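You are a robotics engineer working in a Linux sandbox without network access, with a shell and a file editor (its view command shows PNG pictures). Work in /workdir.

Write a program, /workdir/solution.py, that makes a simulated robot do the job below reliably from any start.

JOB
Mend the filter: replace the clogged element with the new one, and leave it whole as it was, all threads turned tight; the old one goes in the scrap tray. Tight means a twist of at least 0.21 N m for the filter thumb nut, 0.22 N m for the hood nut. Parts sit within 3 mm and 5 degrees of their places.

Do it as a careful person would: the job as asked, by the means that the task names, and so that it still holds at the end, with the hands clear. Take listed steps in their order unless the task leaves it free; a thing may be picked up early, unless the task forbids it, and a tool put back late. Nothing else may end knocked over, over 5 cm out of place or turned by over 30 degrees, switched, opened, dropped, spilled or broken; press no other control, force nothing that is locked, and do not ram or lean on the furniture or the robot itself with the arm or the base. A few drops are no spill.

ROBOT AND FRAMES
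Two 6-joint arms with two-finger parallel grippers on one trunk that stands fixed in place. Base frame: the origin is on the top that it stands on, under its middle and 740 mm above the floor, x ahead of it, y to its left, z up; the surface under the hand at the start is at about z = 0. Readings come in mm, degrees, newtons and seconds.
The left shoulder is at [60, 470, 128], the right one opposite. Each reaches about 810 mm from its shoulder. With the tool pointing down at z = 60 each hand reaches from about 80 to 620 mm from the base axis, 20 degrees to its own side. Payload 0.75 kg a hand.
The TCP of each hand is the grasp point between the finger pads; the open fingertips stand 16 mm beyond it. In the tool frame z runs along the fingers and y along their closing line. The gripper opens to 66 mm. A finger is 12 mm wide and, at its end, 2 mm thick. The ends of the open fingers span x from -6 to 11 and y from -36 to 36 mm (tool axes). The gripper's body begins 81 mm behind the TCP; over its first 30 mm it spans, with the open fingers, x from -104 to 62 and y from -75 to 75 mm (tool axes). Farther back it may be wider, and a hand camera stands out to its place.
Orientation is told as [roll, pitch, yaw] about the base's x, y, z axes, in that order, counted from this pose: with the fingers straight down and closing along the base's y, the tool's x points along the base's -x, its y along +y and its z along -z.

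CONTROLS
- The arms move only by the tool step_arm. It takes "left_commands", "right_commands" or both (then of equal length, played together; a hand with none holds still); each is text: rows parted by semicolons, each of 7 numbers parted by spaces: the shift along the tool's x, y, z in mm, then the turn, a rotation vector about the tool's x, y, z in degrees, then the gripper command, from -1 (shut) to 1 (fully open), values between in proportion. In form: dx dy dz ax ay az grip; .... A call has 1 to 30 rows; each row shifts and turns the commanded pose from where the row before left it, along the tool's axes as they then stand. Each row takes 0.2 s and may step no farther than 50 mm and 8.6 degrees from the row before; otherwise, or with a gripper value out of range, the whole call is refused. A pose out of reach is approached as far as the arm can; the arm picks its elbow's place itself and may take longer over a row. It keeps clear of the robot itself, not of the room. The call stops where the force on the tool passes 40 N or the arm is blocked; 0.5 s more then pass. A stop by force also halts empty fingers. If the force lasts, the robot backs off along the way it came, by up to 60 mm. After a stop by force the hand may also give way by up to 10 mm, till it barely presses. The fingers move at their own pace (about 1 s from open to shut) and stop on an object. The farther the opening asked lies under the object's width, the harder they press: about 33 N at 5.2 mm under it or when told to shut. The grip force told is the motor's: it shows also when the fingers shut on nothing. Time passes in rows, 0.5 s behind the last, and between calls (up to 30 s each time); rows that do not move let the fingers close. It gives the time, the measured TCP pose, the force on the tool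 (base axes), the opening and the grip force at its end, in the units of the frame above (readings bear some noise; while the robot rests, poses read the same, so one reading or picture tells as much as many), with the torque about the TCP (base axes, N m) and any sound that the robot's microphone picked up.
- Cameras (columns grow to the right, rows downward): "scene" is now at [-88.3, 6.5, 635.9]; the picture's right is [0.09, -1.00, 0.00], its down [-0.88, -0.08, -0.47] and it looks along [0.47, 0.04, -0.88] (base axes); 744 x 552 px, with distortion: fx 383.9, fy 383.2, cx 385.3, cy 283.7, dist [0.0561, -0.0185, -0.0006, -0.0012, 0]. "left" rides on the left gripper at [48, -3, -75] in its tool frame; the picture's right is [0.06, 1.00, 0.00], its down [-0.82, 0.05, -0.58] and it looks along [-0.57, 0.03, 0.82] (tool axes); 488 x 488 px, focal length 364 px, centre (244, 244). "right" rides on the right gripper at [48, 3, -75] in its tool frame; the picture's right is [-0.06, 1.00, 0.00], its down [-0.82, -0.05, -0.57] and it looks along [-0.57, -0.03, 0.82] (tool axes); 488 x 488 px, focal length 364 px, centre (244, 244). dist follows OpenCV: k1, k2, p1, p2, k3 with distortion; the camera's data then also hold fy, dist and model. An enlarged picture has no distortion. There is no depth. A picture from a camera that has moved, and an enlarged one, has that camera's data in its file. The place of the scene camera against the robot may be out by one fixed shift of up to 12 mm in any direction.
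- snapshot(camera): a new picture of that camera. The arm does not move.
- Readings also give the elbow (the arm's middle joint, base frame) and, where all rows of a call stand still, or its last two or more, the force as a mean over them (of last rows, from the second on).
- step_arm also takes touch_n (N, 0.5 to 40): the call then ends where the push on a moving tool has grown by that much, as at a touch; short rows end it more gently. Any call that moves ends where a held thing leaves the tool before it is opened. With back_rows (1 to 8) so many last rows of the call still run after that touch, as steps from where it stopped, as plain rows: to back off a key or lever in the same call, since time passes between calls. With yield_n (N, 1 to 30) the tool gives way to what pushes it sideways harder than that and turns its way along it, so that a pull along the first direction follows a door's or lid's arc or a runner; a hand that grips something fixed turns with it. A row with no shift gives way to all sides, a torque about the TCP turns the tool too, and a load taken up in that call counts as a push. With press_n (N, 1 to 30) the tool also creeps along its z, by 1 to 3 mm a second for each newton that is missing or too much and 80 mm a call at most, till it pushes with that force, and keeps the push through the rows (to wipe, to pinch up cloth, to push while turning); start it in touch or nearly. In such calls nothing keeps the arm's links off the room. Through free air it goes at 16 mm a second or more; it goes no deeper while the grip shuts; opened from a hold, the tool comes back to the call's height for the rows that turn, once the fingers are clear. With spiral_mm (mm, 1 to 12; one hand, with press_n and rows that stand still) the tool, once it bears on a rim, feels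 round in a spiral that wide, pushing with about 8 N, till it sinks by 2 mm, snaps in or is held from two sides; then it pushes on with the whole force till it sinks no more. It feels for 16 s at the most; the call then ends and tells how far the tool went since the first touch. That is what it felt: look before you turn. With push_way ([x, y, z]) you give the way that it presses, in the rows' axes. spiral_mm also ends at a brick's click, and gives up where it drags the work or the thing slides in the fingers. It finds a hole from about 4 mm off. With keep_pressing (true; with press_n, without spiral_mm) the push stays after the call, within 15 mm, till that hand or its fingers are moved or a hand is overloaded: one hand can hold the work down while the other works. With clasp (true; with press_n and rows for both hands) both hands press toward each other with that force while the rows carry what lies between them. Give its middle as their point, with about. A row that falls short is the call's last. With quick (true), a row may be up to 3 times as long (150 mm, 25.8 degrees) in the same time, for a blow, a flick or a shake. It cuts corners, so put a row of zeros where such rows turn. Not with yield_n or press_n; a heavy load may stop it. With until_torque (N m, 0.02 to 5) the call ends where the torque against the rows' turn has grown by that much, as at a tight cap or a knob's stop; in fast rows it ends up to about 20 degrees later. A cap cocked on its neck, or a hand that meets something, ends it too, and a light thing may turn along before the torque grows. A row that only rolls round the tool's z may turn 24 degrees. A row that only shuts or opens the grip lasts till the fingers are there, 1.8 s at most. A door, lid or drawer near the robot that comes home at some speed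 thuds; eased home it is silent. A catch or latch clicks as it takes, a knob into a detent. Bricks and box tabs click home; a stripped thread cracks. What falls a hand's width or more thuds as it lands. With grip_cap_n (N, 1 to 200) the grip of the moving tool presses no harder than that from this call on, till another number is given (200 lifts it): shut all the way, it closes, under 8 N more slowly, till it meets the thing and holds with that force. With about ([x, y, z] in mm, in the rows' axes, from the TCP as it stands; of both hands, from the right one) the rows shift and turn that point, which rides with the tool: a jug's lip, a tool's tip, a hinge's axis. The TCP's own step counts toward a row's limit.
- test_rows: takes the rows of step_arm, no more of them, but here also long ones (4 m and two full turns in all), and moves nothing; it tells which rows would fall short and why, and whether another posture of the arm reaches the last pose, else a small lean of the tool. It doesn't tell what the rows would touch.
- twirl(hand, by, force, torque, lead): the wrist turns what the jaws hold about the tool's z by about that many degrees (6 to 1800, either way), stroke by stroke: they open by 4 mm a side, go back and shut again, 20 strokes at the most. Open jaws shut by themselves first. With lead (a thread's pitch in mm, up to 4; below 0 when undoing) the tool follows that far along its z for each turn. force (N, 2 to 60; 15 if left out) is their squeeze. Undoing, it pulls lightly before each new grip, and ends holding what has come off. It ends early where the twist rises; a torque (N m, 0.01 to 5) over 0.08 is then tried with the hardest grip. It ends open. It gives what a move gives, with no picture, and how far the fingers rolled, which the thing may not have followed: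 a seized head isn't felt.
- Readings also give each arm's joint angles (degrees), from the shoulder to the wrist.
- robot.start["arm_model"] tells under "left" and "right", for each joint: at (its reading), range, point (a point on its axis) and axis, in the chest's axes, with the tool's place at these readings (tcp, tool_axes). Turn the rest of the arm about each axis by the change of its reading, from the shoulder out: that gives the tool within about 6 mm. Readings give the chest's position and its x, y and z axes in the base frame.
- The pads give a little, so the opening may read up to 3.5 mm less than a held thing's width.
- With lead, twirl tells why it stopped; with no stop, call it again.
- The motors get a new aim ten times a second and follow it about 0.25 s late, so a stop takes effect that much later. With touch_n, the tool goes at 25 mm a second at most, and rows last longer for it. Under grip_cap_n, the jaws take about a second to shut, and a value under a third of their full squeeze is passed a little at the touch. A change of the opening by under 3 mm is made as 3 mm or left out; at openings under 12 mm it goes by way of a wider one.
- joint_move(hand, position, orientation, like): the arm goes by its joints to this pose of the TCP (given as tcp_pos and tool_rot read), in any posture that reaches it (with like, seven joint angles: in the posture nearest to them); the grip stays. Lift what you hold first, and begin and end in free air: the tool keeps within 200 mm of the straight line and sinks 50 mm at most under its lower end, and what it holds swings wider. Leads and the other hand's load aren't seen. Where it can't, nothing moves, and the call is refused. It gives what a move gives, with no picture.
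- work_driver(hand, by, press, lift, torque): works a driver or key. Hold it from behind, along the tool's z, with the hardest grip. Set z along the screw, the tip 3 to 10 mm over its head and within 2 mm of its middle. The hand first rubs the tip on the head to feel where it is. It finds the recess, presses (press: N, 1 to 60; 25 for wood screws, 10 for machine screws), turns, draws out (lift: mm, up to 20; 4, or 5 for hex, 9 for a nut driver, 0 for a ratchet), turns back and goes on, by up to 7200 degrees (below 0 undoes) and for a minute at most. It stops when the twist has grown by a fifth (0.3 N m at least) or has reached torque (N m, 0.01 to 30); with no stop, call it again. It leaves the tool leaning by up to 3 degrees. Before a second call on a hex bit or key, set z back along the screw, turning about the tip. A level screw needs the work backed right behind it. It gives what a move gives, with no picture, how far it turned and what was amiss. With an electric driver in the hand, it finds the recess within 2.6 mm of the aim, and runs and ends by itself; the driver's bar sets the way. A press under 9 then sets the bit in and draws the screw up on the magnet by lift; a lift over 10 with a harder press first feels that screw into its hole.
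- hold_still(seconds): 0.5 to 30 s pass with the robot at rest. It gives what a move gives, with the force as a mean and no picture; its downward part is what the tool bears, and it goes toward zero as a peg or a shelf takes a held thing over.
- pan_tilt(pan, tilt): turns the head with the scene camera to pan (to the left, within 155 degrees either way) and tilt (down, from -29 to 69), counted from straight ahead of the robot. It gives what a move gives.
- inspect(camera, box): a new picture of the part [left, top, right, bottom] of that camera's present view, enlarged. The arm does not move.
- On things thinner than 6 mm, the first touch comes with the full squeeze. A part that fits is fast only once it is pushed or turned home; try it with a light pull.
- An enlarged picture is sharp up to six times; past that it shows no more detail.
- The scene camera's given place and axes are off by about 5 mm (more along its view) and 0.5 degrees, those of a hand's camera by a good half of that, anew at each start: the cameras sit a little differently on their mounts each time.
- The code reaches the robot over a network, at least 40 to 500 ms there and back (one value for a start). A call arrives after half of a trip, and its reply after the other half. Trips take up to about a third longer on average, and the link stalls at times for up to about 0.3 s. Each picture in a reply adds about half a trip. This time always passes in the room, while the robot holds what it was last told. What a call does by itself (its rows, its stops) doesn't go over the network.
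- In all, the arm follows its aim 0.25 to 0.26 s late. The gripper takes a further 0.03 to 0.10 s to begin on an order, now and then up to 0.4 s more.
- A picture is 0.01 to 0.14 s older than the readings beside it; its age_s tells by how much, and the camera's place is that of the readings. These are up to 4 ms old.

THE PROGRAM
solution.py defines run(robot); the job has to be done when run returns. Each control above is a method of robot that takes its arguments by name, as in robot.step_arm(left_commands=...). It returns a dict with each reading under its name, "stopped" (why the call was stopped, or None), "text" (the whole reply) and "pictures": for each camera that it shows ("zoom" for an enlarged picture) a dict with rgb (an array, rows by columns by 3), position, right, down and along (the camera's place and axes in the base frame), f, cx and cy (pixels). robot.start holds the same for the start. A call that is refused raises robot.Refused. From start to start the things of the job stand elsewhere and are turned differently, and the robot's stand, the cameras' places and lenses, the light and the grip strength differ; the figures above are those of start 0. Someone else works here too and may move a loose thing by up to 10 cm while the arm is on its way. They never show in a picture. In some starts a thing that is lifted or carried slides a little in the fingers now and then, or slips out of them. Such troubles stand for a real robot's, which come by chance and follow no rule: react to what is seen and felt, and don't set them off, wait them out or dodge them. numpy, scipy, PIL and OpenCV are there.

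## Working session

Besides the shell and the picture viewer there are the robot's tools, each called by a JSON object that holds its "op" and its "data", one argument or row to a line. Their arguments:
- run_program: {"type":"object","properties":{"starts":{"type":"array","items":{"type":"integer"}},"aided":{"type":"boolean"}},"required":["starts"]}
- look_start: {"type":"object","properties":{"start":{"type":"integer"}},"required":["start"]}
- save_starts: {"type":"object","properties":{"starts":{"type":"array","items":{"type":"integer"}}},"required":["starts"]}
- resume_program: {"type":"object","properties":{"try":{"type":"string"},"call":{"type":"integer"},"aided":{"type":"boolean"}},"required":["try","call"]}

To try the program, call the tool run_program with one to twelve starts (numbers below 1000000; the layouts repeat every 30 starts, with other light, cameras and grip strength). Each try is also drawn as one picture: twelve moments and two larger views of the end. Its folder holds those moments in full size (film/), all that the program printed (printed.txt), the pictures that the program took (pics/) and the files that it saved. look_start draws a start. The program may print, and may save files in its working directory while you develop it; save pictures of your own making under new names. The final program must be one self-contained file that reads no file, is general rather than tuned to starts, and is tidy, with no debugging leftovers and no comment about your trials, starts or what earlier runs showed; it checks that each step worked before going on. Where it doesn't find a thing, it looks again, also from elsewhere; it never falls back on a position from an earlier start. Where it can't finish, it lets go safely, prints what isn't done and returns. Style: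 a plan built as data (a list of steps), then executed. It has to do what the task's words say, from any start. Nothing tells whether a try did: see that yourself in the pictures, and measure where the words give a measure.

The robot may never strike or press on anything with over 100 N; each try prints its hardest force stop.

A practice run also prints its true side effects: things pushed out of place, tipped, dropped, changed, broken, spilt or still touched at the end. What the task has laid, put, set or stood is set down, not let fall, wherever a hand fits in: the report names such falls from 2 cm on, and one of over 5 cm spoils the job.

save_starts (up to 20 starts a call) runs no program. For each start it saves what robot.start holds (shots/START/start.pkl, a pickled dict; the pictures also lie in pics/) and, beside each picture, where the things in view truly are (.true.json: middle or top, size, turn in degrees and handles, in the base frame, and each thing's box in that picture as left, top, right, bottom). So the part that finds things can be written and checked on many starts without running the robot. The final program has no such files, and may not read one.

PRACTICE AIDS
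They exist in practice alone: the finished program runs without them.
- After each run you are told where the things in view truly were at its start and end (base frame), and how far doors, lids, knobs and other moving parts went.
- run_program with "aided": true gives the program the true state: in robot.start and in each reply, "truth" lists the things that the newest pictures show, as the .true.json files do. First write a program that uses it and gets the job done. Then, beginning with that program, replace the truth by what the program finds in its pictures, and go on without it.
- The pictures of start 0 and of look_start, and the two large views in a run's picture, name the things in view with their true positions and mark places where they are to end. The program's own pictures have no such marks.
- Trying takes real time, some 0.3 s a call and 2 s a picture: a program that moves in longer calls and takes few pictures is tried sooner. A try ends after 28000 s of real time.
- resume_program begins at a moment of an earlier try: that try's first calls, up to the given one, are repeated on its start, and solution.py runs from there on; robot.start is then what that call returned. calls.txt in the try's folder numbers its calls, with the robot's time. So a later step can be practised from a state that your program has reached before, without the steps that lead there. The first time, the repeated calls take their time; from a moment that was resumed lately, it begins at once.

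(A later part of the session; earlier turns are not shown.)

```bash
cd /workdir/dev && cat src/5_bench.py
```

```text
# ---------------------------------------------------------------- the bench

TABLE_MIDDLE, TABLE_REACH = np.array([290.0, 0, 0]), (360, 720)
ROOM = 25.0                     # that a travelling hand keeps from things
SPARE = 12.0                    # of an arm's reach that a plan leaves unused
HOVER = 55.0                    # from so high above a grip the hand looks at a part
PATCH = np.array([point for point in lattice((1, 1, 0), 0.25) if norm(point) <= 1])


class Overview:
    """A view's pixels sorted by colour into bare table, the red of the tray, and the rest."""

    def __init__(self, view):
        self.view = view
        red, green, blue = np.moveaxis(np.log(cv2.GaussianBlur(view.rgb, (0, 0), 1.3) + 10), 2, 0)
        tone = np.stack([blue - red, green - (red + blue) / 2, green], -1)
        self.tone = tone - self.table_tone(tone)
        self.pale, self.bare = self.tone[..., 0], self.alike(self.tone)
        self.red = (self.pale < -0.4) & (self.tone[..., 1] < -0.2)

    @staticmethod
    def alike(difference):
        """Where a difference of tones is no more than a shadow makes."""
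        return (np.abs(difference[..., :2]) < [0.06, 0.04]).all(-1) & (difference[..., 2] > -0.55)

    def table_tone(self, tone):
        """The table's colour, which changes slowly over the picture."""
        down, right = np.indices(tone.shape[:2]) / 250 - 1
        terms = np.stack([right ** 0, right, down, right * down, right ** 2, down ** 2], -1)
        pixels = self.view.project(TABLE_MIDDLE + lattice((280, 480, 0), 8))
        cells = self.view.cells(pixels[self.view.shows(pixels)])
        tone, near = tone[cells], terms[cells]
        factors = np.outer(np.eye(6)[0], np.median(tone, 0))
        for _ in range(4):
            misses = tone - near @ factors
            weights = np.exp(-np.square(misses / [0.04, 0.03, 0.3]).sum(1))
            factors += np.linalg.solve(near.T * weights @ near + 5 * np.eye(6), near.T * weights @ misses)
        return terms @ factors

    def at(self, image, points):
        return image[self.view.cells(self.view.project(points))]

    def best_frame(self, score, points, places, headings):
        """The standing frame whose points, given in its own axes, score best, and that score."""
        scores = np.array([score(points @ spin(2, heading).T + places[:, None, None]) for heading in headings])
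        weights = np.exp((scores - scores.max()) / 0.01)
        best = weights.sum(1).argmax()
        return standing(np.average(places, 0, weights[best]), headings[best]), scores.max()

    def filter(self):
        """Where the filter's plate and column show with bare table round them."""
        rim = np.array([point for point in lattice((40, 56, 0), 8) if point[0] == -40 or abs(point[1]) == 56])
        column = np.linspace(20 * UP, 150 * UP, len(rim))

        def score(points):
            bare = self.at(self.bare, points).mean(2)
            return (1 - bare[:, 0]) * (1 - bare[:, 1]) * bare[:, 2] * (1 - self.at(self.red, points).mean((1, 2))) ** 4

        return self.best_frame(score, np.array([rim + 6 * UP, column, rim * 1.45]), TABLE_MIDDLE + lattice((250, 400, 0), 6), [0])

    def leaflet(self):
        """Where the sheet's foot and sides show paler than the table beside them."""
        def rim(inset):
            slant = np.array([0.5, 0, 0.866])
            foot = [inset * slant + [0, y, 0] for y in range(-200, 201, 20)]
            return foot + [up * slant + [0, side * (210 - inset), 0] for up in range(20, 160, 20) for side in (-1, 1)]

        def score(points):
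            pale = self.at(self.pale, points)
            return (np.clip((pale[:, 0] - pale[:, 1]) / 0.08, 0, 1) * (np.abs(pale[:, 1]) < 0.08)).mean(1)

        rough, _ = self.best_frame(score, np.array([rim(16), rim(-16)]), [500, 0, 0] + lattice((250, 450, 0), 14), range(-44, 45, 4))
        return self.best_frame(score, np.array([rim(5), rim(-5)]), rough[:3, 3] + lattice((24, 24, 0), 3), bearing(rough[:, 0]) + np.arange(-5, 6))

    def tray(self):
        """Where the tray's rim shows red with no red beside it."""
        rim = np.array([point for point in lattice((60, 45, 0), 15) if abs(point[0]) == 60 or abs(point[1]) == 45])
        pixels = np.argwhere(self.red & (self.view.mask > 0))[:, ::-1]
        if len(pixels) < 50:
            return pose(), 0.0

        def score(points):
            red, shown = self.at(self.red, points), self.at(self.view.mask, points) > 0
            share = (red * shown).sum(2) / np.maximum(shown.sum(2), 0.5 * len(rim))
            return share[:, 0] - share[:, 1]

        middle = np.median(self.view.ground(pixels, 20), 0) * [1, 1, 0]
        rims = np.array([rim * [1.05, 1.07, 0], rim * [1.35, 1.47, 0]]) + 28 * UP
        return self.best_frame(score, rims, middle + lattice((64, 64, 0), 4), range(0, 180, 5))

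    def shows_tray(self, frame):
        """Whether red shows where the tray is thought to be, and hardly any beside it."""
        inside = self.covered([(TRAY, frame)])
        beside = self.covered([(TRAY, frame)], 121) & ~inside
        return self.red[inside].mean() > 0.1 and self.red[beside].sum() < 0.1 * self.red[inside].sum()

    def covered(self, things, margin=5):
        """The pixels in which these things, each a (shape, frame), may show."""
        image = np.zeros_like(self.view.mask)
        for shape, frame in things:
            corners = cv2.convexHull(np.rint(self.view.project(carried(frame, shape.hull))).astype(np.int32))
            cv2.fillConvexPoly(image, corners, 1)
        return cv2.dilate(image, np.ones((margin, margin))) > 0

    def shows_warm(self, shape, frame):
        """Whether a thing standing there has a yellow or brown side."""
        radius, foot, _ = max(shape.tiers, key=lambda tier: tier[2] - tier[1])
        return np.mean(self.at(self.pale, carried(frame, 0.9 * radius * PATCH + foot * UP)) < -0.3) > 0.15

    def strays(self, known):
        """Pixels of small things on the table that stand out from what is round them, other than the known ones."""
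        view = self.view
        around = cv2.medianBlur(np.uint8(np.clip(128.5 + 80 * self.tone, 0, 255)), 2 * int(60 * view.focal[0] / view.frame[2, 3]) + 1)
        difference, found = self.tone - (around - 128.0) / 80, []
        for odd in (~self.alike(difference), difference[..., 2] < -0.6):
            solid = cv2.morphologyEx(np.uint8(odd & ~self.red & ~self.covered(known)) & view.mask, cv2.MORPH_OPEN, np.ones((5, 5)))
            _, _, sizes, pixels = cv2.connectedComponentsWithStats(solid)
            for pixel, place, (_, _, *box, area) in zip(pixels, view.ground(pixels, 110), sizes):
                scale, on_table = view.scale_at(place), np.all(np.abs(place - TABLE_MIDDLE)[:2] < TABLE_REACH)
                if on_table and max(12 * scale, 0.58 * max(box)) < np.sqrt(area) < 120 * scale:
                    if all(norm(pixel - other) > 12 * scale for other in found):
                        found.append(pixel)
        return sorted(found, key=lambda pixel: norm(view.ground(pixel)[0] - TABLE_MIDDLE))


def hand_balls(opening):
    """Balls (x, y, z, radius) in the tool frame that cover the hand; the first four are the fingers' ends."""
    fingers = [(x, side * (opening / 2 + y), z, radius)
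               for x, y, z, radius in ((2, 2, 12, 5), (0, 8, -10, 11), (-3, 14, -42, 20)) for side in (1, -1)]
    rail = [(0, y, -95, 28) for y in (-55, -20, 20, 55)]
    return np.array(fingers + rail + [(-45, 0, -100, 34), (-78, 0, -100, 34), (42, 0, -90, 30), (0, 0, -140, 45), (0, 0, -200, 45)], float)


class Bench:
    """What stands where, as far as it has been seen or done."""

    def __init__(self):
        self.overview = self.filter = self.tray = self.leaflet = None
        self.stack = {part: part.seat for part in AS_FOUND}         # the parts on the rod, and their heights
        self.loose = {}                                             # the parts off it, and their frames

    def on_rod(self, height, heading=0.0):
        return standing(self.filter[:3, 3] + height * UP, heading)

    def filter_parts(self):
        """The things that make up the filter: those that show, and those under the hood."""
        things = [(BASE, self.filter)] + [(part, self.on_rod(height)) for part, height in self.stack.items()]
        under = [thing for thing in things[1:] if HOOD in self.stack and thing[0] not in (HOOD, HOOD_NUT)]
        return [thing for thing in things if all(thing is not other for other in under)], under

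    def comes_next(self, part):
        """Whether the part's seat is the lowest free one."""
        return [other.seat for other in AS_FOUND].index(part.seat) == len(self.stack)

    @property
    def top(self):
        return max([ROD_TOP] + [height + part.height for part, height in self.stack.items()])

    def ground_under(self, place):
        """The point of the table or of the tray's floor under a place."""
        in_tray = self.tray is not None and TRAY.gaps(carried(inv(self.tray), [(*place[:2], 15)]))[0] < 0
        return np.r_[place[:2], TRAY_FLOOR * in_tray]

    def fixtures(self):
        """All but the loose parts, each a (shape, frame)."""
        robot = [(POLE, pose()), (PLINTH, pose((60, 470, 0))), (PLINTH, pose((60, -470, 0)))]
        if self.filter is None:
            return robot
        column = Shape("filter", ((40, 0, self.top),), BASE.block)
        return robot + [thing for thing in ((column, self.filter), (TRAY, self.tray), (LEAFLET, self.leaflet)) if thing[1] is not None]

    def things(self, but=()):
        return [thing for thing in self.fixtures() + list(self.loose.items()) if thing[0] not in but]

    def clearances(self, tools, opening, load=(), but=()):
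        """How near the hand and the points of its load come to anything at each of these poses."""
        balls = np.vstack([hand_balls(opening)] + [np.r_[point, 0] for point in load])
        centres, radii = np.array([carried(tool, balls[:, :3]) for tool in tools]), balls[:, 3]
        gaps = [shape.gaps(carried(inv(frame), centres.reshape(-1, 3))).reshape(len(tools), -1) for shape, frame in self.things(but)]
        body = slice(6, len(hand_balls(opening)))
        return np.c_[np.min(gaps, 0) - radii, centres[:, body, 2] - radii[body]].min(1)

    def route(self, arm, goal):
        """Poses that lead the arm clear of everything to the goal: low if it can, else higher and drawn in."""
        arm.check_reach(goal)
        load = carried(inv(arm.grip), arm.held.hull) if arm.held else ()
        ends, routes = (arm.tool, goal), []
        least = self.clearances(ends, arm.width, load) - 3
        for inward, rise in product((0, 50, 120), range(0, 300, 25)):
            height = min(end[2, 3] for end in ends) + rise
            corners = [shifted(end, max(height - end[2, 3], 0) * UP - inward * spin(2, arm.heading_to(end[:3, 3]))[:, 0]) for end in ends]
            if all(map(arm.reaches, corners[int(rise + inward == 0):])):
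                tools = np.array([arm.tool_at(joints) for joints in arm.sweep(corners + [goal], 12)])
                gaps = self.clearances(tools, arm.width, load)
                away = norm(tools[:, None, :2, 3] - [end[:2, 3] for end in ends], axis=2)
                lack = np.max(np.minimum((least + 0.2 * away).min(1), ROOM) - gaps)
                if lack <= 0:
                    return corners + [goal]
                if gaps.min() >= min(*least, 3):
                    routes.append((round(lack), corners + [goal]))
        if not routes:
            raise Trouble(f"the {arm.side} arm has no free way")
        return min(routes, key=lambda route: route[0])[1]

    def stances(self, arm, part, place, grip):
        """Headings with which the arm can take or leave a part at this place, and their merits; under 0 it is tight."""
        merits = {}
        for aside in (0, 25, -25, 50, -50, 75, -75, 100, -100):
            heading = arm.heading_to(place) + aside
            tools = [standing(place + rise * UP, heading) @ grip for rise in (0, 25, HOVER)]
            spare = min(map(arm.spare, tools))
            if spare > 0:
                gap = self.clearances(tools, opening_for(part), but=(part, TRAY) if place[2] else (part,)).min()
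                if gap > 0:
                    merits[heading] = min(gap - 2, spare - SPARE, 25) - abs(aside) / 50
        return merits

    def stance(self, arm, part, place, grip):
        merits = self.stances(arm, part, place, grip)
        if not merits:
            raise Trouble(f"the {arm.side} hand has no room for the {part.name}")
        return max(merits, key=merits.get)

    def free_places(self, arm, part):
        """Places for a part on bare table, in plain view and well apart from other things, the handiest first."""
        places = TABLE_MIDDLE + lattice((220, 600, 0), 15)
        patch = np.vstack([part.hull, PATCH * (part.radius + 18)])
        free = self.overview.bare & ~self.overview.covered(self.things([part]))
        cost = 2000 * (1 - self.overview.at(free, places[:, None] + patch).mean(1))
        for shape, frame in self.things([part]):
            apart = 110 if HOOD in (part, shape) else 75 if shape.height > 100 else 45
            cost += 20 * np.maximum(apart + part.radius - shape.gaps(carried(inv(frame), places + 5 * UP)), 0)
        out = norm(places[:, :2] - arm.shoulder[:2], axis=1)
        cost += 5 * np.maximum(np.abs(out - 340) - 90, 0) + norm(places - self.filter[:3, 3], axis=1) * (-0.3 if part is HOOD else 1)
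        return places[np.argsort(cost)[:150]]


def opening_for(part):
    return min(part.width + 22, FULL_OPENING)
```

```bash
cd /workdir/dev && sed -n 1,420p src/6_job.py
```

```text
# ---------------------------------------------------------------- the job

ROUGHLY = (2.5, 2.5)
STANDING_LEEWAY = (3, 3, 2.5, 0.5, 0.5, 0.01)
SURE, PLAIN = 0.45, 0.65        # shares of a thing's edges that a picture bears out
STROKE = 305.0                  # of the wrist, turning a nut
SEARCH = [STILL, STILL] + [size * spin(2, angle)[:, 0] for size in (1.6, 3.0) for angle in (0, 180, 90, 270, 45, 225, 135, 315)]


class Job:
    """The steps of the plan, and what they are made of."""

    def __init__(self, robot):
        self.robot, self.bench = robot, Bench()
        self.arms = Arm(robot, "right"), Arm(robot, "left")
        self.camera_error = STILL

    # getting about

    def move(self, arm, goal):
        """Go round all things to the goal. One arm works at a time, so the other goes to rest first."""
        for other in self.arms:
            if other is not arm:
                self.rest(other)
        arm.travel(arm.sweep(self.bench.route(arm, goal), 24 if arm.held else 34))

    def has_room(self, arm, goal):
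        return arm.reaches(goal) and self.bench.clearances([goal], arm.width)[0] > ROOM

    def rest(self, arm):
        goal = pose((250, -520 * arm.mirror, 300), tool_axes(-15 * arm.mirror))
        if norm(arm.miss(goal)[:3]) > 50:
            arm.travel(arm.sweep(self.bench.route(arm, goal), 34))
            arm.relax()

    def rise(self, arm, by):
        """Go straight up, as far as the arm reaches."""
        goals = [shifted(arm.tool, height * UP) for height in np.arange(by, 0, -4)]
        for goal in filter(arm.reaches, goals):
            return arm.go(goal, 10, ROUGHLY)

    # looking

    def overview(self, pan=0):
        self.robot.pan_tilt(pan=pan, tilt=62)
        view = View(self.robot.snapshot(camera="scene")["pictures"]["scene"])
        view.frame = shifted(view.frame, -self.camera_error)
        return Overview(view)

    def close_up(self, camera, view, pixel):
        """An enlarged picture of what the view shows round this pixel."""
        rows, columns = view.mask.shape
        left, top = np.clip(np.rint(pixel) - (80, 60), 0, (columns - 160, rows - 120)).astype(int).tolist()
        picture = self.robot.inspect(camera=camera, box=[left, top, left + 160, top + 120])["pictures"]["zoom"]
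        return View(picture, view.frame @ inv(camera_frame(view.picture)) @ camera_frame(picture))

    def find_filter(self):
        """Find the filter, whose known size also tells how high the head camera truly is."""
        for pan in (0, -20, 20):
            overview = self.overview(pan)
            self.bench.filter, _ = overview.filter()
            shown, under = self.bench.filter_parts()
            move, share = locate(overview.view, shown, (20, 20, 0), (8, 8, 10, 0.3, 0.3, 3), under, 2.0)
            if share > SURE:
                found = move @ self.bench.filter
                self.bench.filter = standing(found[:3, 3] * [1, 1, 0], bearing(found[:, 0]))
                self.camera_error = self.camera_error + found[2, 3] * UP
                return
        self.bench.filter = None
        raise Trouble("the filter is not to be seen")

    def missing(self):
        known = [*self.bench.stack, *self.bench.loose, *(arm.held for arm in self.arms)]
        return [part for part in (*AS_FOUND, NEW_ELEMENT) if part not in known]

    def survey(self, pan=0):
        """Look over the table for the tray, the leaflet and the parts that are not known to be on the rod."""
        bench = self.bench
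        for arm in self.arms:
            self.rest(arm)
        bench.overview = overview = self.overview(pan)
        (tray, red), (leaflet, pale) = overview.tray(), overview.leaflet()
        bench.tray, bench.leaflet = tray if red > 0.6 else None, leaflet if pale > 0.4 else bench.leaflet
        last_seen, bench.loose = bench.loose, {}
        self.seek_on_table("scene", overview)
        bench.loose = {**last_seen, **bench.loose}
        for part in self.missing():
            if bench.comes_next(part):
                self.seek_on_rod(overview, part)

    def seek_on_table(self, camera, overview):
        """Try the missing parts on each stray thing in the picture."""
        bench, sightings = self.bench, []
        for pixel in overview.strays(bench.things([TRAY])):
            plain = [part for share, part, _ in sightings if share > PLAIN]
            wanted = [part for part in self.missing() if part not in plain]
            if not wanted:
                break
            view = self.close_up(camera, overview.view, pixel)
            for part in wanted:
                start = pose(bench.ground_under(overview.view.ground(pixel, part.middle)[0]))
                reach = 15 + part.height / 3
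                move, share = locate(view, [(part, start)], (reach, reach, 0), STANDING_LEEWAY, grid=2.0)
                frame = pose(bench.ground_under((move @ start)[:3, 3]))
                if share > SURE and overview.shows_warm(part, frame) == part.warm:
                    sightings.append((share, part, frame))
        for _, part, frame in sorted(sightings, key=lambda sighting: -sighting[0]):
            if all(other is not part and norm((frame - at)[:3, 3]) > part.radius + other.radius - 8 for other, at in bench.loose.items()):
                bench.loose[part] = frame

    def seek_on_rod(self, overview, part):
        """See whether a part has slipped down the rod."""
        bench = self.bench
        start = bench.on_rod(part.seat + 4)
        view = self.close_up("scene", overview.view, overview.view.project(carried(start, UP * part.middle)))
        move, share = locate(view, [(part, start)], (0, 0, 8), (1, 1, 3, 0.5, 0.5, 0.01), bench.filter_parts()[0], 1.0)
        if share > SURE and (part.seat != NEW_ELEMENT.seat or overview.shows_warm(part, start) == part.warm):
            bench.stack[part] = np.clip((move @ start)[2, 3], part.seat, part.seat + 8)

    def search(self):
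        """Look for missing parts with the hand cameras, which see behind things."""
        for offset in sorted(lattice((130, 260, 0), 130), key=lambda offset: norm(offset - [130, 0, 0])):
            target = self.bench.filter[:3, 3] + offset
            for arm in self.arms:
                goal = arm.aimed_at(target, 400, arm.heading_to(target), -10)
                if self.missing() and not arm.held and self.has_room(arm, goal):
                    self.move(arm, goal)
                    arm.relax()
                    self.seek_on_table(arm.side, Overview(arm.look()))
                    break

    def sight_filter(self, arm, view, reach=4):
        """Set the arm right by a picture of the filter. Tells whether it shows the filter as it should be."""
        shown, under = self.bench.filter_parts()
        return arm.calibrate(view, shown, under + ([(arm.held, arm.load)] if arm.held else []), reach, SURE) >= SURE

    def sight_part(self, arm, part, reach):
        """Find a loose part near where it is thought to stand."""
        arm.relax()
        frame = self.bench.loose.pop(part)
        move, share = locate(arm.look(), [(part, frame)], (reach, reach, 0), STANDING_LEEWAY)
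        if share < SURE:
            raise Trouble(f"the {part.name} is not where it was")
        self.bench.loose[part] = pose((move @ frame)[:3, 3])

    def sight_load(self, arm):
        """See how the held part sits in the fingers. Gives the picture."""
        self.check_hold(arm)
        arm.relax()
        view = arm.look()
        view.frame, frame = arm.mount, view.frame
        for reach, turn in ((3, 3), (10, 12)):
            move, share = locate(view, [(arm.held, inv(arm.grip))], (reach, 0, reach), (reach * 0.7, 0.4, reach * 0.7, 0.7, turn, 0.01), grid=1.0)
            if share > SURE:
                arm.grip, view.frame = inv(squared(move @ inv(arm.grip), [0, 1, 0])), frame
                return view
        raise Trouble(f"the {arm.held.name} sits awry in the fingers")

    def check_hold(self, arm):
        if not arm.grips(arm.held):
            raise Trouble(f"the {arm.held.name} is not properly held")

    # taking

    def merit(self, arm, part, lean, place):
        """How well the arm can hold the part at a place, or on the rod if that is None; under 0 it can't."""
        bench = self.bench
        if place is not None:
            return max(bench.stances(arm, part, place, part.grip(lean)).values(), default=-1.0)
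        heading = arm.heading_to(bench.filter[:3, 3])
        spare = min(arm.spare(bench.on_rod(height, heading) @ part.grip(lean)) for height in (part.seat, ROD_TOP + 20))
        return min(spare - SPARE, 40 - norm((bench.filter[:3, 3] - arm.shoulder)[:2]) / 25) if lean in part.leans else -1.0

    def handler(self, part, *places):
        """The arm and lean that serve best at all these places, or None."""
        options = [(min(self.merit(arm, part, lean, place) for place in places), arm, lean)
                   for arm in self.arms for lean in sorted({0, 20, *part.leans})]
        options = [(merit - lean / 5, arm, lean) for merit, arm, lean in options if merit > 0]
        return max(options, key=lambda option: option[0])[1:] if options else None

    def whereabouts(self, part):
        if part in self.bench.stack:
            return None
        if part not in self.bench.loose:
            raise Trouble(f"the {part.name} is not to be seen")
        return self.bench.ground_under(self.bench.loose[part][:3, 3])

    def grasp(self, arm, part, goal):
        arm.settle(goal, 6)
        arm.shut()
        if not arm.grips(part):
            raise Trouble(f"the fingers missed the {part.name}")

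    def check_stack(self, arm):
        """Look that the top part sits as it should."""
        arm.relax()
        view, (*below, (part, frame)) = arm.look(), self.bench.filter_parts()[0]
        if not self.sight_filter(arm, view, 8):
            raise Trouble("the filter does not look as it should")
        move, share = locate(view, [(part, frame)], (0, 0, 6), (0.7, 0.7, 3, 1, 1, 0.01), below, 1.0)
        self.bench.stack[part] = max((move @ frame)[2, 3], part.seat)
        if share < SURE or not part.pitch and (self.bench.stack[part] > part.seat + 3 or tilt_of(move) > 4):
            raise Trouble(f"the {part.name} does not sit right")

    def over_stack(self, arm, part, heading, lean):
        """Bring the open hand over the top part of the filter, and look."""
        goal = self.bench.on_rod(self.bench.stack[part], heading) @ part.grip(lean)
        height = self.bench.top + 16 + TIP - goal[2, 3]
        self.move(arm, shifted(goal, height * UP))
        arm.play(arm.rows_to_grip(FULL_OPENING))
        arm.go(shifted(goal, min(height, 45) * UP), 10, ROUGHLY)
        self.check_stack(arm)

    def leave_stack(self, arm):
        """Let go of the top part, look that it sits right, and lift the hand clear."""
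        self.let_go(arm)
        self.rise(arm, 35)
        self.check_stack(arm)
        self.rise(arm, self.bench.top + 16 + TIP - arm.tool[2, 3])

    def take_off(self, arm, part, lean):
        """Take the top part off the rod."""
        bench = self.bench
        heading = arm.heading_to(bench.filter[:3, 3])
        self.over_stack(arm, part, heading, lean)
        if part.pitch:
            self.unscrew(arm, part, heading)
        else:
            self.grasp(arm, part, bench.on_rod(bench.stack[part], heading) @ part.grip(lean))
        del bench.stack[part]
        arm.held, arm.grip, arm.lean = part, part.grip(lean), lean
        arm.go(bench.on_rod(ROD_TOP + 14, bearing(arm.load[:, 0])) @ arm.grip, 6, ROUGHLY)
        self.sight_load(arm)

    def unscrew(self, arm, nut, heading):
        """Turn the nut stroke by stroke till a light pull lifts it."""
        bench = self.bench
        arm.play(arm.rows_to_roll(STROKE / 2))
        for _ in range(16):
            self.grasp(arm, nut, bench.on_rod(bench.stack[nut], heading - STROKE / 2) @ nut.grip(0))
            arm.play(arm.rows_to_relax() + arm.rows_to_roll(-STROKE, 16))
            bench.stack[nut] = min(bench.stack[nut] + nut.pitch * STROKE / 360, nut.seat + 6 * nut.pitch)
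            if not arm.feel(shifted(arm.tool, 12 * UP), 4):
                return
            arm.release(opening_for(nut), STROKE)
        raise Trouble(f"the {nut.name} does not come loose")

    def pick_up(self, arm, part, lean):
        """Take a part from the table."""
        bench, grip = self.bench, part.grip(lean)
        heading = bench.stance(arm, part, self.whereabouts(part), grip)

        def goal(rise):
            return standing(bench.loose[part][:3, 3] + rise * UP, heading) @ grip

        self.move(arm, goal(HOVER))
        self.sight_part(arm, part, 18)
        arm.play(arm.rows_to_grip(opening_for(part)))
        arm.go(goal(18), 10, ROUGHLY)
        self.sight_part(arm, part, 4)
        self.grasp(arm, part, goal(0))
        del bench.loose[part]
        arm.held, arm.grip, arm.lean = part, grip, lean
        self.rise(arm, 20)
        self.sight_load(arm)
        self.rise(arm, HOVER - 20)

    def take(self, part, *destinations):
        """Take the part from where it is with an arm that can bring it to the destination. Gives that arm."""
        for arm in self.arms:
            if arm.held is part:
                if all(self.merit(arm, part, arm.lean, place) > 0 for place in destinations):
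                    return arm
                self.set_aside(part, *destinations)
        source = self.whereabouts(part)
        choice = self.handler(part, source, *destinations)
        if not choice and destinations:
            self.set_aside(part, *destinations)
            source = self.whereabouts(part)
            choice = self.handler(part, source, *destinations)
        if not choice:
            raise Trouble(f"the {part.name} is out of reach")
        (self.take_off if source is None else self.pick_up)(choice[0], part, choice[1])
        return choice[0]

    # putting

    def let_go(self, arm):
        arm.held = None
        arm.release(arm.width + 24)

    def bring_over(self, arm, place):
        """Carry the held part to above this place. Gives its heading there."""
        heading = self.bench.stance(arm, arm.held, place, arm.grip)
        self.move(arm, standing(place + HOVER * UP, heading) @ arm.grip)
        self.sight_load(arm)
        return heading

    def set_down(self, arm, place, heading):
        """Stand the held part at the place under it."""
        part = arm.held
        arm.go(standing(place + 10 * UP, heading) @ arm.grip, 10, (1.5, 2))
        if not arm.feel(standing(place - 18 * UP, heading) @ arm.grip, 4):
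            raise Trouble(f"the {part.name} finds nothing to stand on")
        self.check_hold(arm)
        if arm.load[2, 3] > place[2] + 9:
            raise Trouble(f"something is under the {part.name}")
        self.bench.loose[part] = pose(arm.load[:3, 3])
        self.let_go(arm)
        self.rise(arm, 30)
        self.sight_part(arm, part, 8)
        self.rise(arm, HOVER - 30)

    def lower_on_rod(self, arm, heading, rest):
        """Thread the held part on the rod and down to the height where it should come to rest."""
        bench, height = self.bench, ROD_TOP
        self.move(arm, bench.on_rod(height + 16, heading) @ arm.grip)
        for aside in SEARCH:
            def goal(height):
                return shifted(bench.on_rod(height, heading), aside) @ arm.grip

            arm.go(goal(height + 11), 6, (1.5, 2))
            self.sight_filter(arm, self.sight_load(arm))
            arm.go(goal(height + 4), 4)
            arm.feel(goal(rest - 15), 6.5, goal(arm.load[2, 3]))
            self.check_hold(arm)
            height = min(arm.load[2, 3], ROD_TOP)
            if height < rest + 4 and (not arm.held.pitch or self.start_thread(arm)):
                return
        raise Trouble(f"the {arm.held.name} does not go on")

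    def start_thread(self, arm):
        """Turn the nut that is pressed on its thread. Tells whether it has caught."""
        arm.play(arm.rows_to_roll(STROKE, 10), until_torque=0.15)
        if arm.feel(shifted(arm.tool, 12 * UP), 4):
            return True
        arm.play(arm.rows_to_roll(-STROKE, 16))
        return False

    # the steps

    def prepare(self):
        """Find out where things stand, and how the arms and their cameras truly lie."""
        for arm in self.arms:
            self.rest(arm)
            arm.mount, share = camera_on_tool(arm.look().picture, arm.given_mount, arm.width)
        self.find_filter()
        self.survey()
        middle = self.bench.on_rod(100)[:3, 3]
        for arm in sorted(self.arms, key=lambda arm: -norm(arm.shoulder - middle)):
            heading, good = arm.heading_to(middle), 0
            for aside, lean in ((0, 25), (0, 0), (45, 0), (-45, 0), (0, 42), (20, 30), (-20, 30)):
                goal = arm.aimed_at(middle, 255, heading + aside, lean)
                if good < 4 and self.has_room(arm, goal):
                    self.move(arm, goal)
                    arm.relax()
                    good += self.sight_filter(arm, arm.look(), 10 if good else 45)
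            if good < 2:
                raise Trouble(f"the {arm.side} hand can't make out the filter")

    def set_aside(self, part, *destinations):
        """Stand the part on the table, where an arm can take it on to the rod or to the given destination."""
        if part in self.bench.loose and not destinations:
            return
        arm = self.take(part)
        for place in self.bench.free_places(arm, part):
            if self.merit(arm, part, arm.lean, place) > 15 and self.handler(part, place, *(destinations or [None])):
                return self.set_down(arm, place, self.bring_over(arm, place))
        raise Trouble(f"there is no room for the {part.name}")

    def scrap(self, part):
        """Stand the part in the middle of the tray."""
        bench = self.bench
        if bench.tray is None:
            raise Trouble("the scrap tray is not to be seen")
        if part in bench.loose and self.whereabouts(part)[2] == TRAY_FLOOR:
            return
        place = bench.ground_under(bench.tray[:3, 3])
        arm = self.take(part, place)
        heading = self.bring_over(arm, place)
        if not self.overview().shows_tray(bench.tray):
            raise Trouble("the scrap tray is not where it was")
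        self.set_down(arm, place, heading)

    def put_on(self, part):
        bench = self.bench
        arm = self.take(part, None)
        heading = arm.heading_to(bench.filter[:3, 3])
        if part.pitch:
            self.lower_on_rod(arm, heading + STROKE / 2, part.seat + 6.3 * part.pitch)
        else:
            self.lower_on_rod(arm, heading, part.seat)
        bench.stack[part] = part.seat + 5.3 * part.pitch
        self.leave_stack(arm)

    def tighten(self, nut):
        bench, idle = self.bench, 0.05
        arm, _ = self.handler(nut, None)
        heading = arm.heading_to(bench.filter[:3, 3])
        self.over_stack(arm, nut, heading, 0)
        arm.play(arm.rows_to_roll(-STROKE / 2))
        for _ in range(14):
            self.grasp(arm, nut, bench.on_rod(bench.stack[nut], heading + STROKE / 2) @ nut.grip(0))
            arm.relax()
            start = arm.joints[5]
            if arm.play(arm.rows_to_roll(STROKE - 15, 5), until_torque=0.1) and arm.twist < idle + 0.08:
                idle = max(arm.twist, 0.02)
            elif self.draw_up(arm, idle + nut.tight + 0.1) > idle + nut.tight + 0.03:
                bench.stack[nut] = nut.seat
                return self.leave_stack(arm)
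            turn = abs(arm.joints[5] - start)
            bench.stack[nut] = max(bench.stack[nut] - nut.pitch * turn / 360, nut.seat)
            arm.release(opening_for(nut), -turn)
        raise Trouble(f"the {nut.name} does not get tight")

    def draw_up(self, arm, twist):
        """Turn on by small steps till the wrist feels this twist. Gives the most that it felt."""
        most = 0.0
```

```bash
cd /workdir/dev && sed -n '421,$p' src/6_job.py; cat spy.py; cat build.sh; cat ed.py
```

```text
        for _ in range(30):
            if most >= twist or abs(arm.joints[5]) > HIGHEST[5] - 3:
                break
            arm.play(arm.rows_to_roll(2.5))
            most = max(most, arm.twist)
        return most

    def withdraw(self):
        """Take the hands away and look that the clogged element is still in the tray."""
        self.bench.loose.clear()
        self.survey()
        self.scrap(OLD_ELEMENT)
        for arm in self.arms:
            self.rest(arm)

    # after a trouble

    def get_clear(self, arm):
        """Lift the hand out of its work, with the part if it still holds that."""
        bench = self.bench
        arm.wait(2)
        if not (arm.held and arm.grips(arm.held)):
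            self.let_go(arm)
        lowest = min(arm.tool[2, 3] - TIP, arm.load[2, 3] if arm.held else np.inf)
        at_rod = norm((arm.tool - bench.filter)[:2, 3]) < 40 if bench.filter is not None else False
        height = (bench.top + 16 if at_rod else HOVER) - lowest
        if at_rod and arm.held and height > 12 and arm.feel(shifted(arm.tool, 12 * UP), 4):
            bench.stack[arm.held] = arm.load[2, 3]
            self.let_go(arm)
        self.rise(arm, height)

    def recover(self, pan):
        """Get the hands clear and find out anew where things are."""
        for arm in self.arms:
            self.get_clear(arm)
        if self.bench.filter is not None:
            self.survey(pan)
            self.search()

    def carry_out(self, step, *arguments):
        """Do a step, and after a trouble try it again. Tells whether it has worked."""
        for attempt, pan in enumerate((0, 0, 0, -15, 15, 0)):
            try:
                if attempt:
                    self.recover(pan)
                step(self, *arguments)
                return True
            except (Trouble, self.robot.Refused) as trouble:
                print(f"Trouble: {trouble}.")
        return False

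    def give_up(self):
        """Stand a held part on the table and take the hands away."""
        for arm in self.arms:
            self.get_clear(arm)
            if arm.held:
                self.set_aside(arm.held)
            self.rest(arm)


PLAN = [
    ("find the things", Job.prepare),
    ("take off the hood nut", Job.set_aside, HOOD_NUT),
    ("take off the hood", Job.set_aside, HOOD),
    ("take off the thumb nut", Job.set_aside, THUMB_NUT),
    ("take off the clamp disc", Job.set_aside, CLAMP),
    ("take off the charcoal cartridge", Job.set_aside, CHARCOAL),
    ("take off the baffle disc", Job.set_aside, BAFFLE),
    ("put the clogged element in the scrap tray", Job.scrap, OLD_ELEMENT),
    ("put on the new element", Job.put_on, NEW_ELEMENT),
    ("put on the baffle disc", Job.put_on, BAFFLE),
    ("put on the charcoal cartridge", Job.put_on, CHARCOAL),
    ("put on the clamp disc", Job.put_on, CLAMP),
    ("start the thumb nut", Job.put_on, THUMB_NUT),
    ("tighten the thumb nut", Job.tighten, THUMB_NUT),
    ("put on the hood", Job.put_on, HOOD),
    ("start the hood nut", Job.put_on, HOOD_NUT),
    ("tighten the hood nut", Job.tighten, HOOD_NUT),
    ("check the tray and take the hands away", Job.withdraw),
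]


def run(robot):
    job = Job(robot)
    for number, (_, step, *arguments) in enumerate(PLAN):
        if not job.carry_out(step, *arguments):
            job.carry_out(Job.give_up)
            print("Not done: " + "; ".join(words for words, *_ in PLAN[number:]) + ".")
            return
    print("The filter is mended.")


# ================= DEBUG HELPERS =================
import pickle, time, traceback, sys, os
from PIL import Image
np.set_printoptions(precision=1, suppress=True, linewidth=220)
LOG = open("log.txt", "w", buffering=1)
class Spy:
    def __init__(s, robot):
        s.r = robot; s.start = robot.start; s.Refused = robot.Refused; s.log = []; s.truth = {}; s.base = 0; s.last = robot.start; s.fresh = set()
        s.note(robot.start)
    def note(s, rep):
        if rep.get("pictures"):
            s.fresh = set()
            for t in rep.get("truth", []) or []:
                if "centre" in t:
                    o = s.truth.get(t["name"]); j = getattr(s, "job", None)
                    held = j and any(a.held and a.held.name == t["name"] for a in j.arms)
                    if o and not held and o["foot_top_z"][0] < 10 and t["foot_top_z"][0] < 10 and (norm(np.subtract(o["centre"], t["centre"])) > 4 or abs(o.get("tilt", 0) - t.get("tilt", 0)) > 5):
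                        say("    !! MOVED", t["name"], o["centre"], "->", t["centre"], "tilt", t.get("tilt"))
                    s.truth[t["name"]] = t; s.fresh.add(t["name"])
    def __getattr__(s, name):
        if name in ("job", "busy"): raise AttributeError(name)
        f = getattr(s.r, name)
        def call(**k):
            rep = f(**k); s.log.append((name, k, {a: b for a, b in rep.items() if a not in ("pictures", "truth")})); s.note(rep)
            if "clock" in rep: s.last = rep
            if rep.get("stopped") and "until_torque" not in k: say("    stopped:", rep["stopped"])
            for line in rep.get("text", "").split("\n"):
                if "sound" in line.lower() or "heard" in line.lower(): say("    ", line[:150])
            return rep
        return call
SPY = [None]
def say(*a):
    r = SPY[0]; print(f"[{len(r.log) + r.base}]" if r else "", *a, file=LOG)
def tr(name):
    r = SPY[0]; t = r.truth.get(name)
    if not t: return ""
    return f"{'' if name in r.fresh else 'old '}true {t['centre'][:2]} z{t['foot_top_z'][0]} tilt {t.get('tilt')} yaw {t.get('yaw')}"
def hook(cls, name, after):
    f = getattr(cls, name)
    def g(*a, **k):
        out = f(*a, **k); after(out, *a, **k); return out
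    g.__name__ = name; setattr(cls, name, g)
SHARES = []
_locate = locate
def locate(*a, **k):
    out = _locate(*a, **k); SHARES.append(round(float(out[1]), 2)); return out
def shares():
    s = list(SHARES); SHARES.clear(); return s
_cal = Arm.calibrate
def _calibrate(arm, *a, **k):
    t = arm.tool; s = _cal(arm, *a, **k); say(f"  cal {arm.side} {s:.2f}", (arm.tool - t)[:3, 3], arm.errors); return s
Arm.calibrate = _calibrate
def _grip(arm):
    g = arm.grip; n = min(arm.held.leans + (0, 20), key=lambda l: norm(turn_of(arm.held.grip(l)[:3, :3] @ g[:3, :3].T))); d = arm.held.grip(n) @ inv(g)
    return f"slid {carried(g, [2, 0, TIP]) - carried(arm.held.grip(n), [2, 0, TIP])} {turn_of(d[:3, :3])}"
hook(Job, "sight_load", lambda o, j, arm: say("  load", shares(), _grip(arm), f"w {arm.width} at", arm.load[:3, 3], tr(arm.held.name)))
hook(Job, "sight_part", lambda o, j, arm, part, *a: say("  part", shares(), j.bench.loose[part][:3, 3], tr(part.name)))
hook(Job, "grasp", lambda o, j, arm, part, goal: say(f"  grasp {arm.side} w {arm.width} miss", arm.miss(goal)[:3]))
hook(Job, "draw_up", lambda o, j, arm, *a: say(f"  draw_up {o:.2f} of", a, f"q6 {arm.joints[5]:.0f}"))
hook(Job, "find_filter", lambda o, j: say("  filter", shares(), j.bench.filter[:3, 3], j.camera_error, tr("hood nut")))
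hook(Job, "survey", lambda o, j, *a: (shares(), say("  survey", {p.name: (f[:3, 3].round().tolist(), round(tilt_of(f))) for p, f in j.bench.loose.items()}, "tray", j.bench.tray is not None and j.bench.tray[:2, 3], "leaflet", j.bench.leaflet is not None and j.bench.leaflet[:2, 3])))
hook(Arm, "feel", lambda o, arm, goal, *a, **k: say(f"  feel {bool(o)} F {arm.force} tw {arm.twist:.2f}", "load" if arm.held else "tool", (arm.load if arm.held else arm.tool)[:3, 3]))
_cot = camera_on_tool
def camera_on_tool(*a):
    o = _cot(*a); say(f"  mount {o[1]:.2f}", (o[0] - a[1])[:3, 3]); return o
def checkpoint(job, k):
    r = job.robot; ov = job.bench.overview
    state = dict(job=dict((a, b) for a, b in job.__dict__.items() if a not in ("robot", "arms", "bench", "carry_out")), arms=[{a: b for a, b in arm.__dict__.items() if a != "robot"} for arm in job.arms],
                 bench={a: b for a, b in job.bench.__dict__.items() if a != "overview"}, truth=r.truth, call=len(r.log) + r.base, step=k)
    def enc(x):
        if isinstance(x, Part): return ("PART", x.name)
        if isinstance(x, dict): return {enc(a): enc(b) for a, b in x.items()}
        if isinstance(x, list): return [enc(a) for a in x]
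        return x
    if ov is not None:
        state["ov"] = f"ov{id(ov)}.pkl"
        if not os.path.exists(state["ov"]): pickle.dump((ov.view.picture, ov.view.frame), open(state["ov"], "wb"))
    pickle.dump(enc(state), open(f"ck{state['call']}.pkl", "wb"))
def restore(job, folder, call):
    names = {p.name: p for p in (*AS_FOUND, NEW_ELEMENT)}
    def dec(x):
        if isinstance(x, tuple) and len(x) == 2 and isinstance(x[0], str) and x[0] == "PART": return names[x[1]]
        if isinstance(x, dict): return {dec(a): dec(b) for a, b in x.items()}
        if isinstance(x, list): return [dec(a) for a in x]
        return x
    st = dec(pickle.load(open(f"{folder}/ck{call}.pkl", "rb")))
    job.__dict__.update(st["job"]); job.bench.__dict__.update(st["bench"]); job.robot.truth = st["truth"]; job.robot.base = st["call"]
    for arm, d in zip(job.arms, st["arms"]): arm.__dict__.update(d)
    if "ov" in st: job.bench.overview = Overview(View(*pickle.load(open(f"{folder}/{st['ov']}", "rb"))))
    return st["step"]
hook(Overview, "tray", lambda o, ov: say(f"  tray {o[1]:.2f}", o[0][:2, 3], tr("scrap tray")))
hook(Overview, "shows_tray", lambda o, ov, f: say("  shows_tray", o, round(ov.red[ov.covered([(TRAY, f)])].mean(), 2), ov.red[ov.covered([(TRAY, f)])].sum(), ov.red[ov.covered([(TRAY, f)], 121) & ~ov.covered([(TRAY, f)])].sum()))
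hook(Job, "seek_on_rod", lambda o, j, ov, part: say("  on rod?", part.name, shares()[-1:], j.bench.stack.get(part), tr(part.name)))
hook(Job, "seek_on_table", lambda o, j, cam, ov: say("  on table", cam, sorted(shares())[::-1][:9], {p.name: f[:3, 3].round().tolist() for p, f in j.bench.loose.items()}))
def _top(o, j, arm):
    part = list(j.bench.stack)[-1]; say(f"  top {part.name}", shares()[-1:], f"z {j.bench.stack[part]:.1f}", tr(part.name))
hook(Job, "check_stack", _top)
def print(*a, file=None, _p=print):
    if file: return _p(*a, file=file)
    r = SPY[0]; _p(f"[{len(r.log) + r.base}]", str(a[0])[:130]); say("PRINT", *a, shares(), [(x.side, x.width) for x in r.job.arms])
    if str(a[0]).startswith("Trouble"):
        checkpoint(r.job, r.step); say("   ", tr(r.busy))
_run, _Job, _PLAN = run, Job, list(PLAN)
def run(robot):
    global Job
    robot = SPY[0] = Spy(robot); job = robot.job = _Job(robot); first = 0
    if RESUME: first = restore(job, *RESUME)
    PLAN[:] = _PLAN[first:]; robot.step = first - 1
    class Job(_Job):
        def __new__(cls, robot): return job
    def carry_out(step, *args):
        robot.step += 1; robot.busy = args[0].name if args else None; checkpoint(job, robot.step)
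        say("==", step.__name__, robot.busy, "t", robot.last["clock"])
        return _Job.carry_out(job, step, *args)
    job.carry_out = carry_out
    try: _run(robot)
    except Exception as e:
        say(traceback.format_exc()[-900:], shares()); print(f"CRASH {e!r}")
    pickle.dump(robot.log, open("log.pkl", "wb"))
RESUME = None
#!/bin/bash
# usage: build.sh [tail files...]  -> ../solution.py ; always refreshes lib.py
cd /workdir/dev
cat src/*.py > lib.py
cat lib.py "$@" > ../solution.py
def sub(path, old, new, count=1):
    s = open(path).read()
    assert s.count(old) >= 1, (path, old[:60])
    assert count != 1 or s.count(old) == 1, (path, old[:60], s.count(old))
    open(path, 'w').write(s.replace(old, new))
def cut(path, start, end, new):
    s = open(path).read(); a = s.index(start); b = s.index(end, a + 1) if end else len(s)
    open(path, 'w').write(s[:a] + new + s[b:])
G, P, V, A, B, J = ('src/' + n for n in ('1_geometry.py', '2_parts.py', '3_vision.py', '4_arm.py', '5_bench.py', '6_job.py'))
```

```bash
cd /workdir/dev && cat g3.py && cat off.py && cat tr.sh && cat st.py | head -60; nproc
```

```text
from off import *
import time, lib
R = sys.argv[1]; J = load_job(R, 60); N = pic_names(R)
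shown, under = J.bench.filter_parts()
class Rb: start = pickle.load(open('../shots/0/start.pkl', 'rb'))
A = J.arms[int(sys.argv[2])]; fresh = Arm(Rb, A.side)
calls = [c for c in N if A.side in N[c] and c < 45][1:]
for count in (19, 100):
    A.errors, A.doubt = fresh.errors.copy(), fresh.doubt.copy()
    g = lib.guesses; lib.guesses = lambda d, c: g(d * (1 if count == 19 else 2.5), count if c > 10 else 20)
    good = 0
    for c in calls:
        v = view({a.side: a for a in J.arms}, R, N[c]); t = time.time()
        s = A.calibrate(v, shown, under, 10 if good else 45, 0.45); good += s > 0.45
        print(count, c, round(s, 2), A.errors, round(time.time() - t, 1))
    lib.guesses = g
"""offline helpers"""
import json, pickle, sys, glob
from lib import *
from PIL import Image
np.set_printoptions(precision=2, suppress=True, linewidth=200)
def arms(run):
    class Rb: start = pickle.load(open('../shots/0/start.pkl', 'rb'))
    out = {}
    for side, c in zip(("right", "left"), pickle.load(open(f'../runs/{run}/cal.pkl', 'rb'))):
        A = Arm(Rb, side); A.errors, A.doubt, A.mount, A.given_mount = c; out[side] = A
    return out
def pic(run, name):
    p = json.load(open(f'../runs/{run}/pics/{name}.json')); p['rgb'] = np.array(Image.open(f'../runs/{run}/pics/{name}.png').convert('RGB')); return p
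def view(AA, run, name, width=66, side=None):
    p = pic(run, name); A = AA[side or name.split('_')[1]]
    A.joints = A.inverse(camera_frame(p) @ inv(A.given_mount)); v = View(p, A.tool @ A.mount); v.joints = A.joints; v.tool = A.tool
    if 'zoom' not in name: mask_fingers(v, A.tool, width)
    return v
def overlay(v, things, others=(), k=3, crop=True, pad=25):
    im = cv2.resize(v.rgb.astype(np.uint8), None, fx=k, fy=k, interpolation=cv2.INTER_CUBIC)
    pts, _ = visible_edges(v, things, others, 2.0); px = v.project(pts)
    for (u, w), ok in zip(px, v.shows(px)):
        if abs(u) < 5000 and abs(w) < 5000: cv2.circle(im, (int(round((u + .5) * k - .5)), int(round((w + .5) * k - .5))), 1, (0, 255, 0) if ok else (255, 0, 0), -1)
    if crop:
        c = (px.min(0) + px.max(0)) / 2; r = (px.max(0) - px.min(0)).max() / 2 + pad
        return np.array(Image.fromarray(im).crop([int(x * k) for x in (c[0] - r, c[1] - r, c[0] + r, c[1] + r)]))
    return im
def sheet(ims, cols=3, size=480, name='m.png'):
    W = Image.new('RGB', (cols * size, size * ((len(ims) + cols - 1) // cols)))
    for i, im in enumerate(ims):
        I = Image.fromarray(im); s = size / max(I.size); W.paste(I.resize((int(I.size[0] * s), int(I.size[1] * s)), Image.LANCZOS), (i % cols * size, i // cols * size))
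    W.save(name)
def bundle(make, p0, sig, obs, lee=(1.5, 1.5, 0.7, .3, .3, .3), reaches=(6, 4, 3, 2, 2, 1.5, 1.5)):
    """obs: list of (view, frame); make(p)->list of (shape, dz)"""
    n = len(p0); x = np.r_[p0, np.zeros(6 * len(obs))]; x0 = x.copy()
    doubt = spread(sig, *[lee] * len(obs))
    def things(x, i): return [(s, nudged(obs[i][1], x[n + 6 * i:n + 6 * i + 6]) @ pose(dz * UP)) for s, dz in make(x[:n])]
    for i, (v, f) in enumerate(obs):
        x[n + 6 * i:n + 6 * i + 3] = best_shift(v, *visible_edges(v, things(x, i)), lattice((6, 6, 0), 1), 1)[0]; x0[n + 6 * i:n + 6 * i + 2] = x[n + 6 * i:n + 6 * i + 2]
    for reach in reaches:
        ms = []
        for i, (v, f) in enumerate(obs):
            pts, tg = visible_edges(v, things(x, i), (), 1.5); m = match_edges(v, pts, tg, reach)
            # derivative of each point wrt dims by nearest-neighbour of perturbed dense models
            from scipy.spatial import cKDTree
            D = []
            for j in range(n):
                y = x.copy(); y[j] += 0.02; eye = v.frame[:3, 3]
                dense = lambda z: np.vstack([carried(fr, edge_points(s, carried(inv(fr), eye), 1.5)[0]) for s, fr in things(z, i)])
                a, b = dense(x), dense(y)
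                if len(a) != len(b): y[j] -= 0.04; b = dense(y); b = 2 * a - b if len(a) == len(b) else a
                D.append(((b - a) / 0.02)[cKDTree(a).query(m.points)[1]] if len(m.points) else np.zeros((0, 3)))
            ms.append((m, np.array(D), x.copy()))
        def misses(z):
            out = []
            for i, (m, D, at) in enumerate(ms):
                mv = nudged(obs[i][1], z[n + 6 * i:n + 6 * i + 6]) @ inv(nudged(obs[i][1], at[n + 6 * i:n + 6 * i + 6]))
                P = carried(mv, m.points + np.tensordot(z[:n] - at[:n], D, 1))
                out.append(((m.view.project(P) - m.spots) * m.normals).sum(1))
            return np.concatenate(out)
        x, cov = solve(misses, x, doubt, reach / 4, x0)
    r = misses(x); print('dims', x[:n], '\n  +-', np.sqrt(np.diag(cov))[:n], 'inl', (np.abs(r) < .9).sum() / sum(m.sought for m, _, _ in ms)); print(x[n:].reshape(-1, 6))
    return [overlay(v, things(x, i)) for i, (v, f) in enumerate(obs)]
def scene(s, k=1, run='024'):
    return View(pic(f'{run}_start{s}', sorted(glob.glob(f'../runs/{run}_start{s}/pics/*scene.png'))[k].split('/')[-1][:-4]))
NAMES = {p.name: p for p in (*AS_FOUND, NEW_ELEMENT)}
def dec(x):
    if isinstance(x, tuple) and len(x) == 2 and isinstance(x[0], str) and x[0] == "PART": return NAMES[x[1]]
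    if isinstance(x, dict): return {dec(a): dec(b) for a, b in x.items()}
    if isinstance(x, list): return [dec(a) for a in x]
    return x
def load_job(run, call=None):
    cks = sorted(int(f.split('/ck')[-1][:-4]) for f in glob.glob(f'../runs/{run}/ck*.pkl'))
    call = cks[-1] if call is None else max(c for c in cks if c <= call)
    st = dec(pickle.load(open(f'../runs/{run}/ck{call}.pkl', 'rb')))
    class Rb: start = pickle.load(open('../shots/0/start.pkl', 'rb'))
    J = Job(Rb); J.__dict__.update(st['job']); J.bench.__dict__.update(st['bench']); J.truth = st['truth']
    for arm, d in zip(J.arms, st['arms']): arm.__dict__.update(d)
    if 'ov' in st: J.bench.overview = Overview(View(*pickle.load(open(f"../runs/{run}/{st['ov']}", 'rb'))))
    return J
def hand_pics(run): return [f.split('/')[-1][:-4] for f in sorted(glob.glob(f'../runs/{run}/pics/*.png'), key=lambda f: int(f.split('/')[-1].split('_')[0])) if 'left' in f or 'right' in f]
def job_view(J, run, name):
    A = {a.side: a for a in J.arms}; return A[name.split('_')[1]], view(A, run, name, A[name.split('_')[1]].width)

def pic_names(run):
    """call number -> picture name"""
    L = pickle.load(open(f'../runs/{run}/log.pkl', 'rb'))
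    calls = [i + 1 for i, (n, k, r) in enumerate(L) if n in ('snapshot', 'inspect')]
    names = [f.split('/')[-1][:-4] for f in sorted(glob.glob(f'../runs/{run}/pics/*.png'), key=lambda f: int(f.split('/')[-1].split('_')[0])) if '/000_' not in f]
    assert len(calls) == len(names), (len(calls), len(names))
    return dict(zip(calls, names))
def bare_crop(v, things, k=3, pad=25):
    pts, _ = visible_edges(v, things, (), 2.0); px = v.project(pts); c = (px.min(0) + px.max(0)) / 2; r = min((px.max(0) - px.min(0)).max() / 2 + pad, 300)
    im = cv2.resize(v.rgb.astype(np.uint8), None, fx=k, fy=k, interpolation=cv2.INTER_CUBIC)
    return np.array(Image.fromarray(im).crop([int(x * k) for x in (c[0] - r, c[1] - r, c[0] + r, c[1] + r)]))
#!/bin/bash
# usage: tr.sh run_start [before] [after] [which troubles]
grep -n -B${2:-4} -A${3:-6} -m${4:-1} "PRINT Trouble" /workdir/runs/$1/log.txt | cut -d- -f2- | sed 's/^[0-9]*://' | cut -c1-230
import re,sys,glob,numpy as np,collections
np.set_printoptions(precision=2,suppress=True,linewidth=200)
S=collections.defaultdict(list)
for f in sorted(sum([glob.glob(f'../runs/{r}*/log.txt') for r in sys.argv[1:]],[])):
    step=''; last=None
    for l in open(f):
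        if '== ' in l: step=l.split('== ')[1].split(' t ')[0]; last=None
        m=re.search(r'load \[(.*?)\] slid \[(.*?)\] \[(.*?)\] w',l)
        if m:
            sh=eval('['+m[1]+']'); v=np.array((m[2]+' '+m[3]).split(),float); S['load '+step.split(' ',1)[1]].append(sh[-1])
            if len(sh)>1 or (last is not None and np.abs(v-last).max()>2.5) or np.abs(v).max()>4: print(f[8:-8],step,l.strip()[:150])
            last=v
        m=re.search(r'part \[(.*?)\]',l)
        if m: S['part '+step.split(' ',1)[1]].append(eval('['+m[1]+']')[-1])
        m=re.search(r'cal \w+ ([\d.]+)',l)
        if m: S['cal '+step].append(float(m[1]))
        m=re.search(r'feel True F \[(.*?)\] tw .* load \[(.*?)\]',l)
        if m and step.startswith('put_on'): S['z '+step].append(round(float(m[2].split()[2]),1))
for k in sorted(S): print(k,len(S[k]),np.sort(S[k])[:4],'med',np.median(S[k]).round(2),np.sort(S[k])[-3:] if k[0]=='z' else '')
2
```

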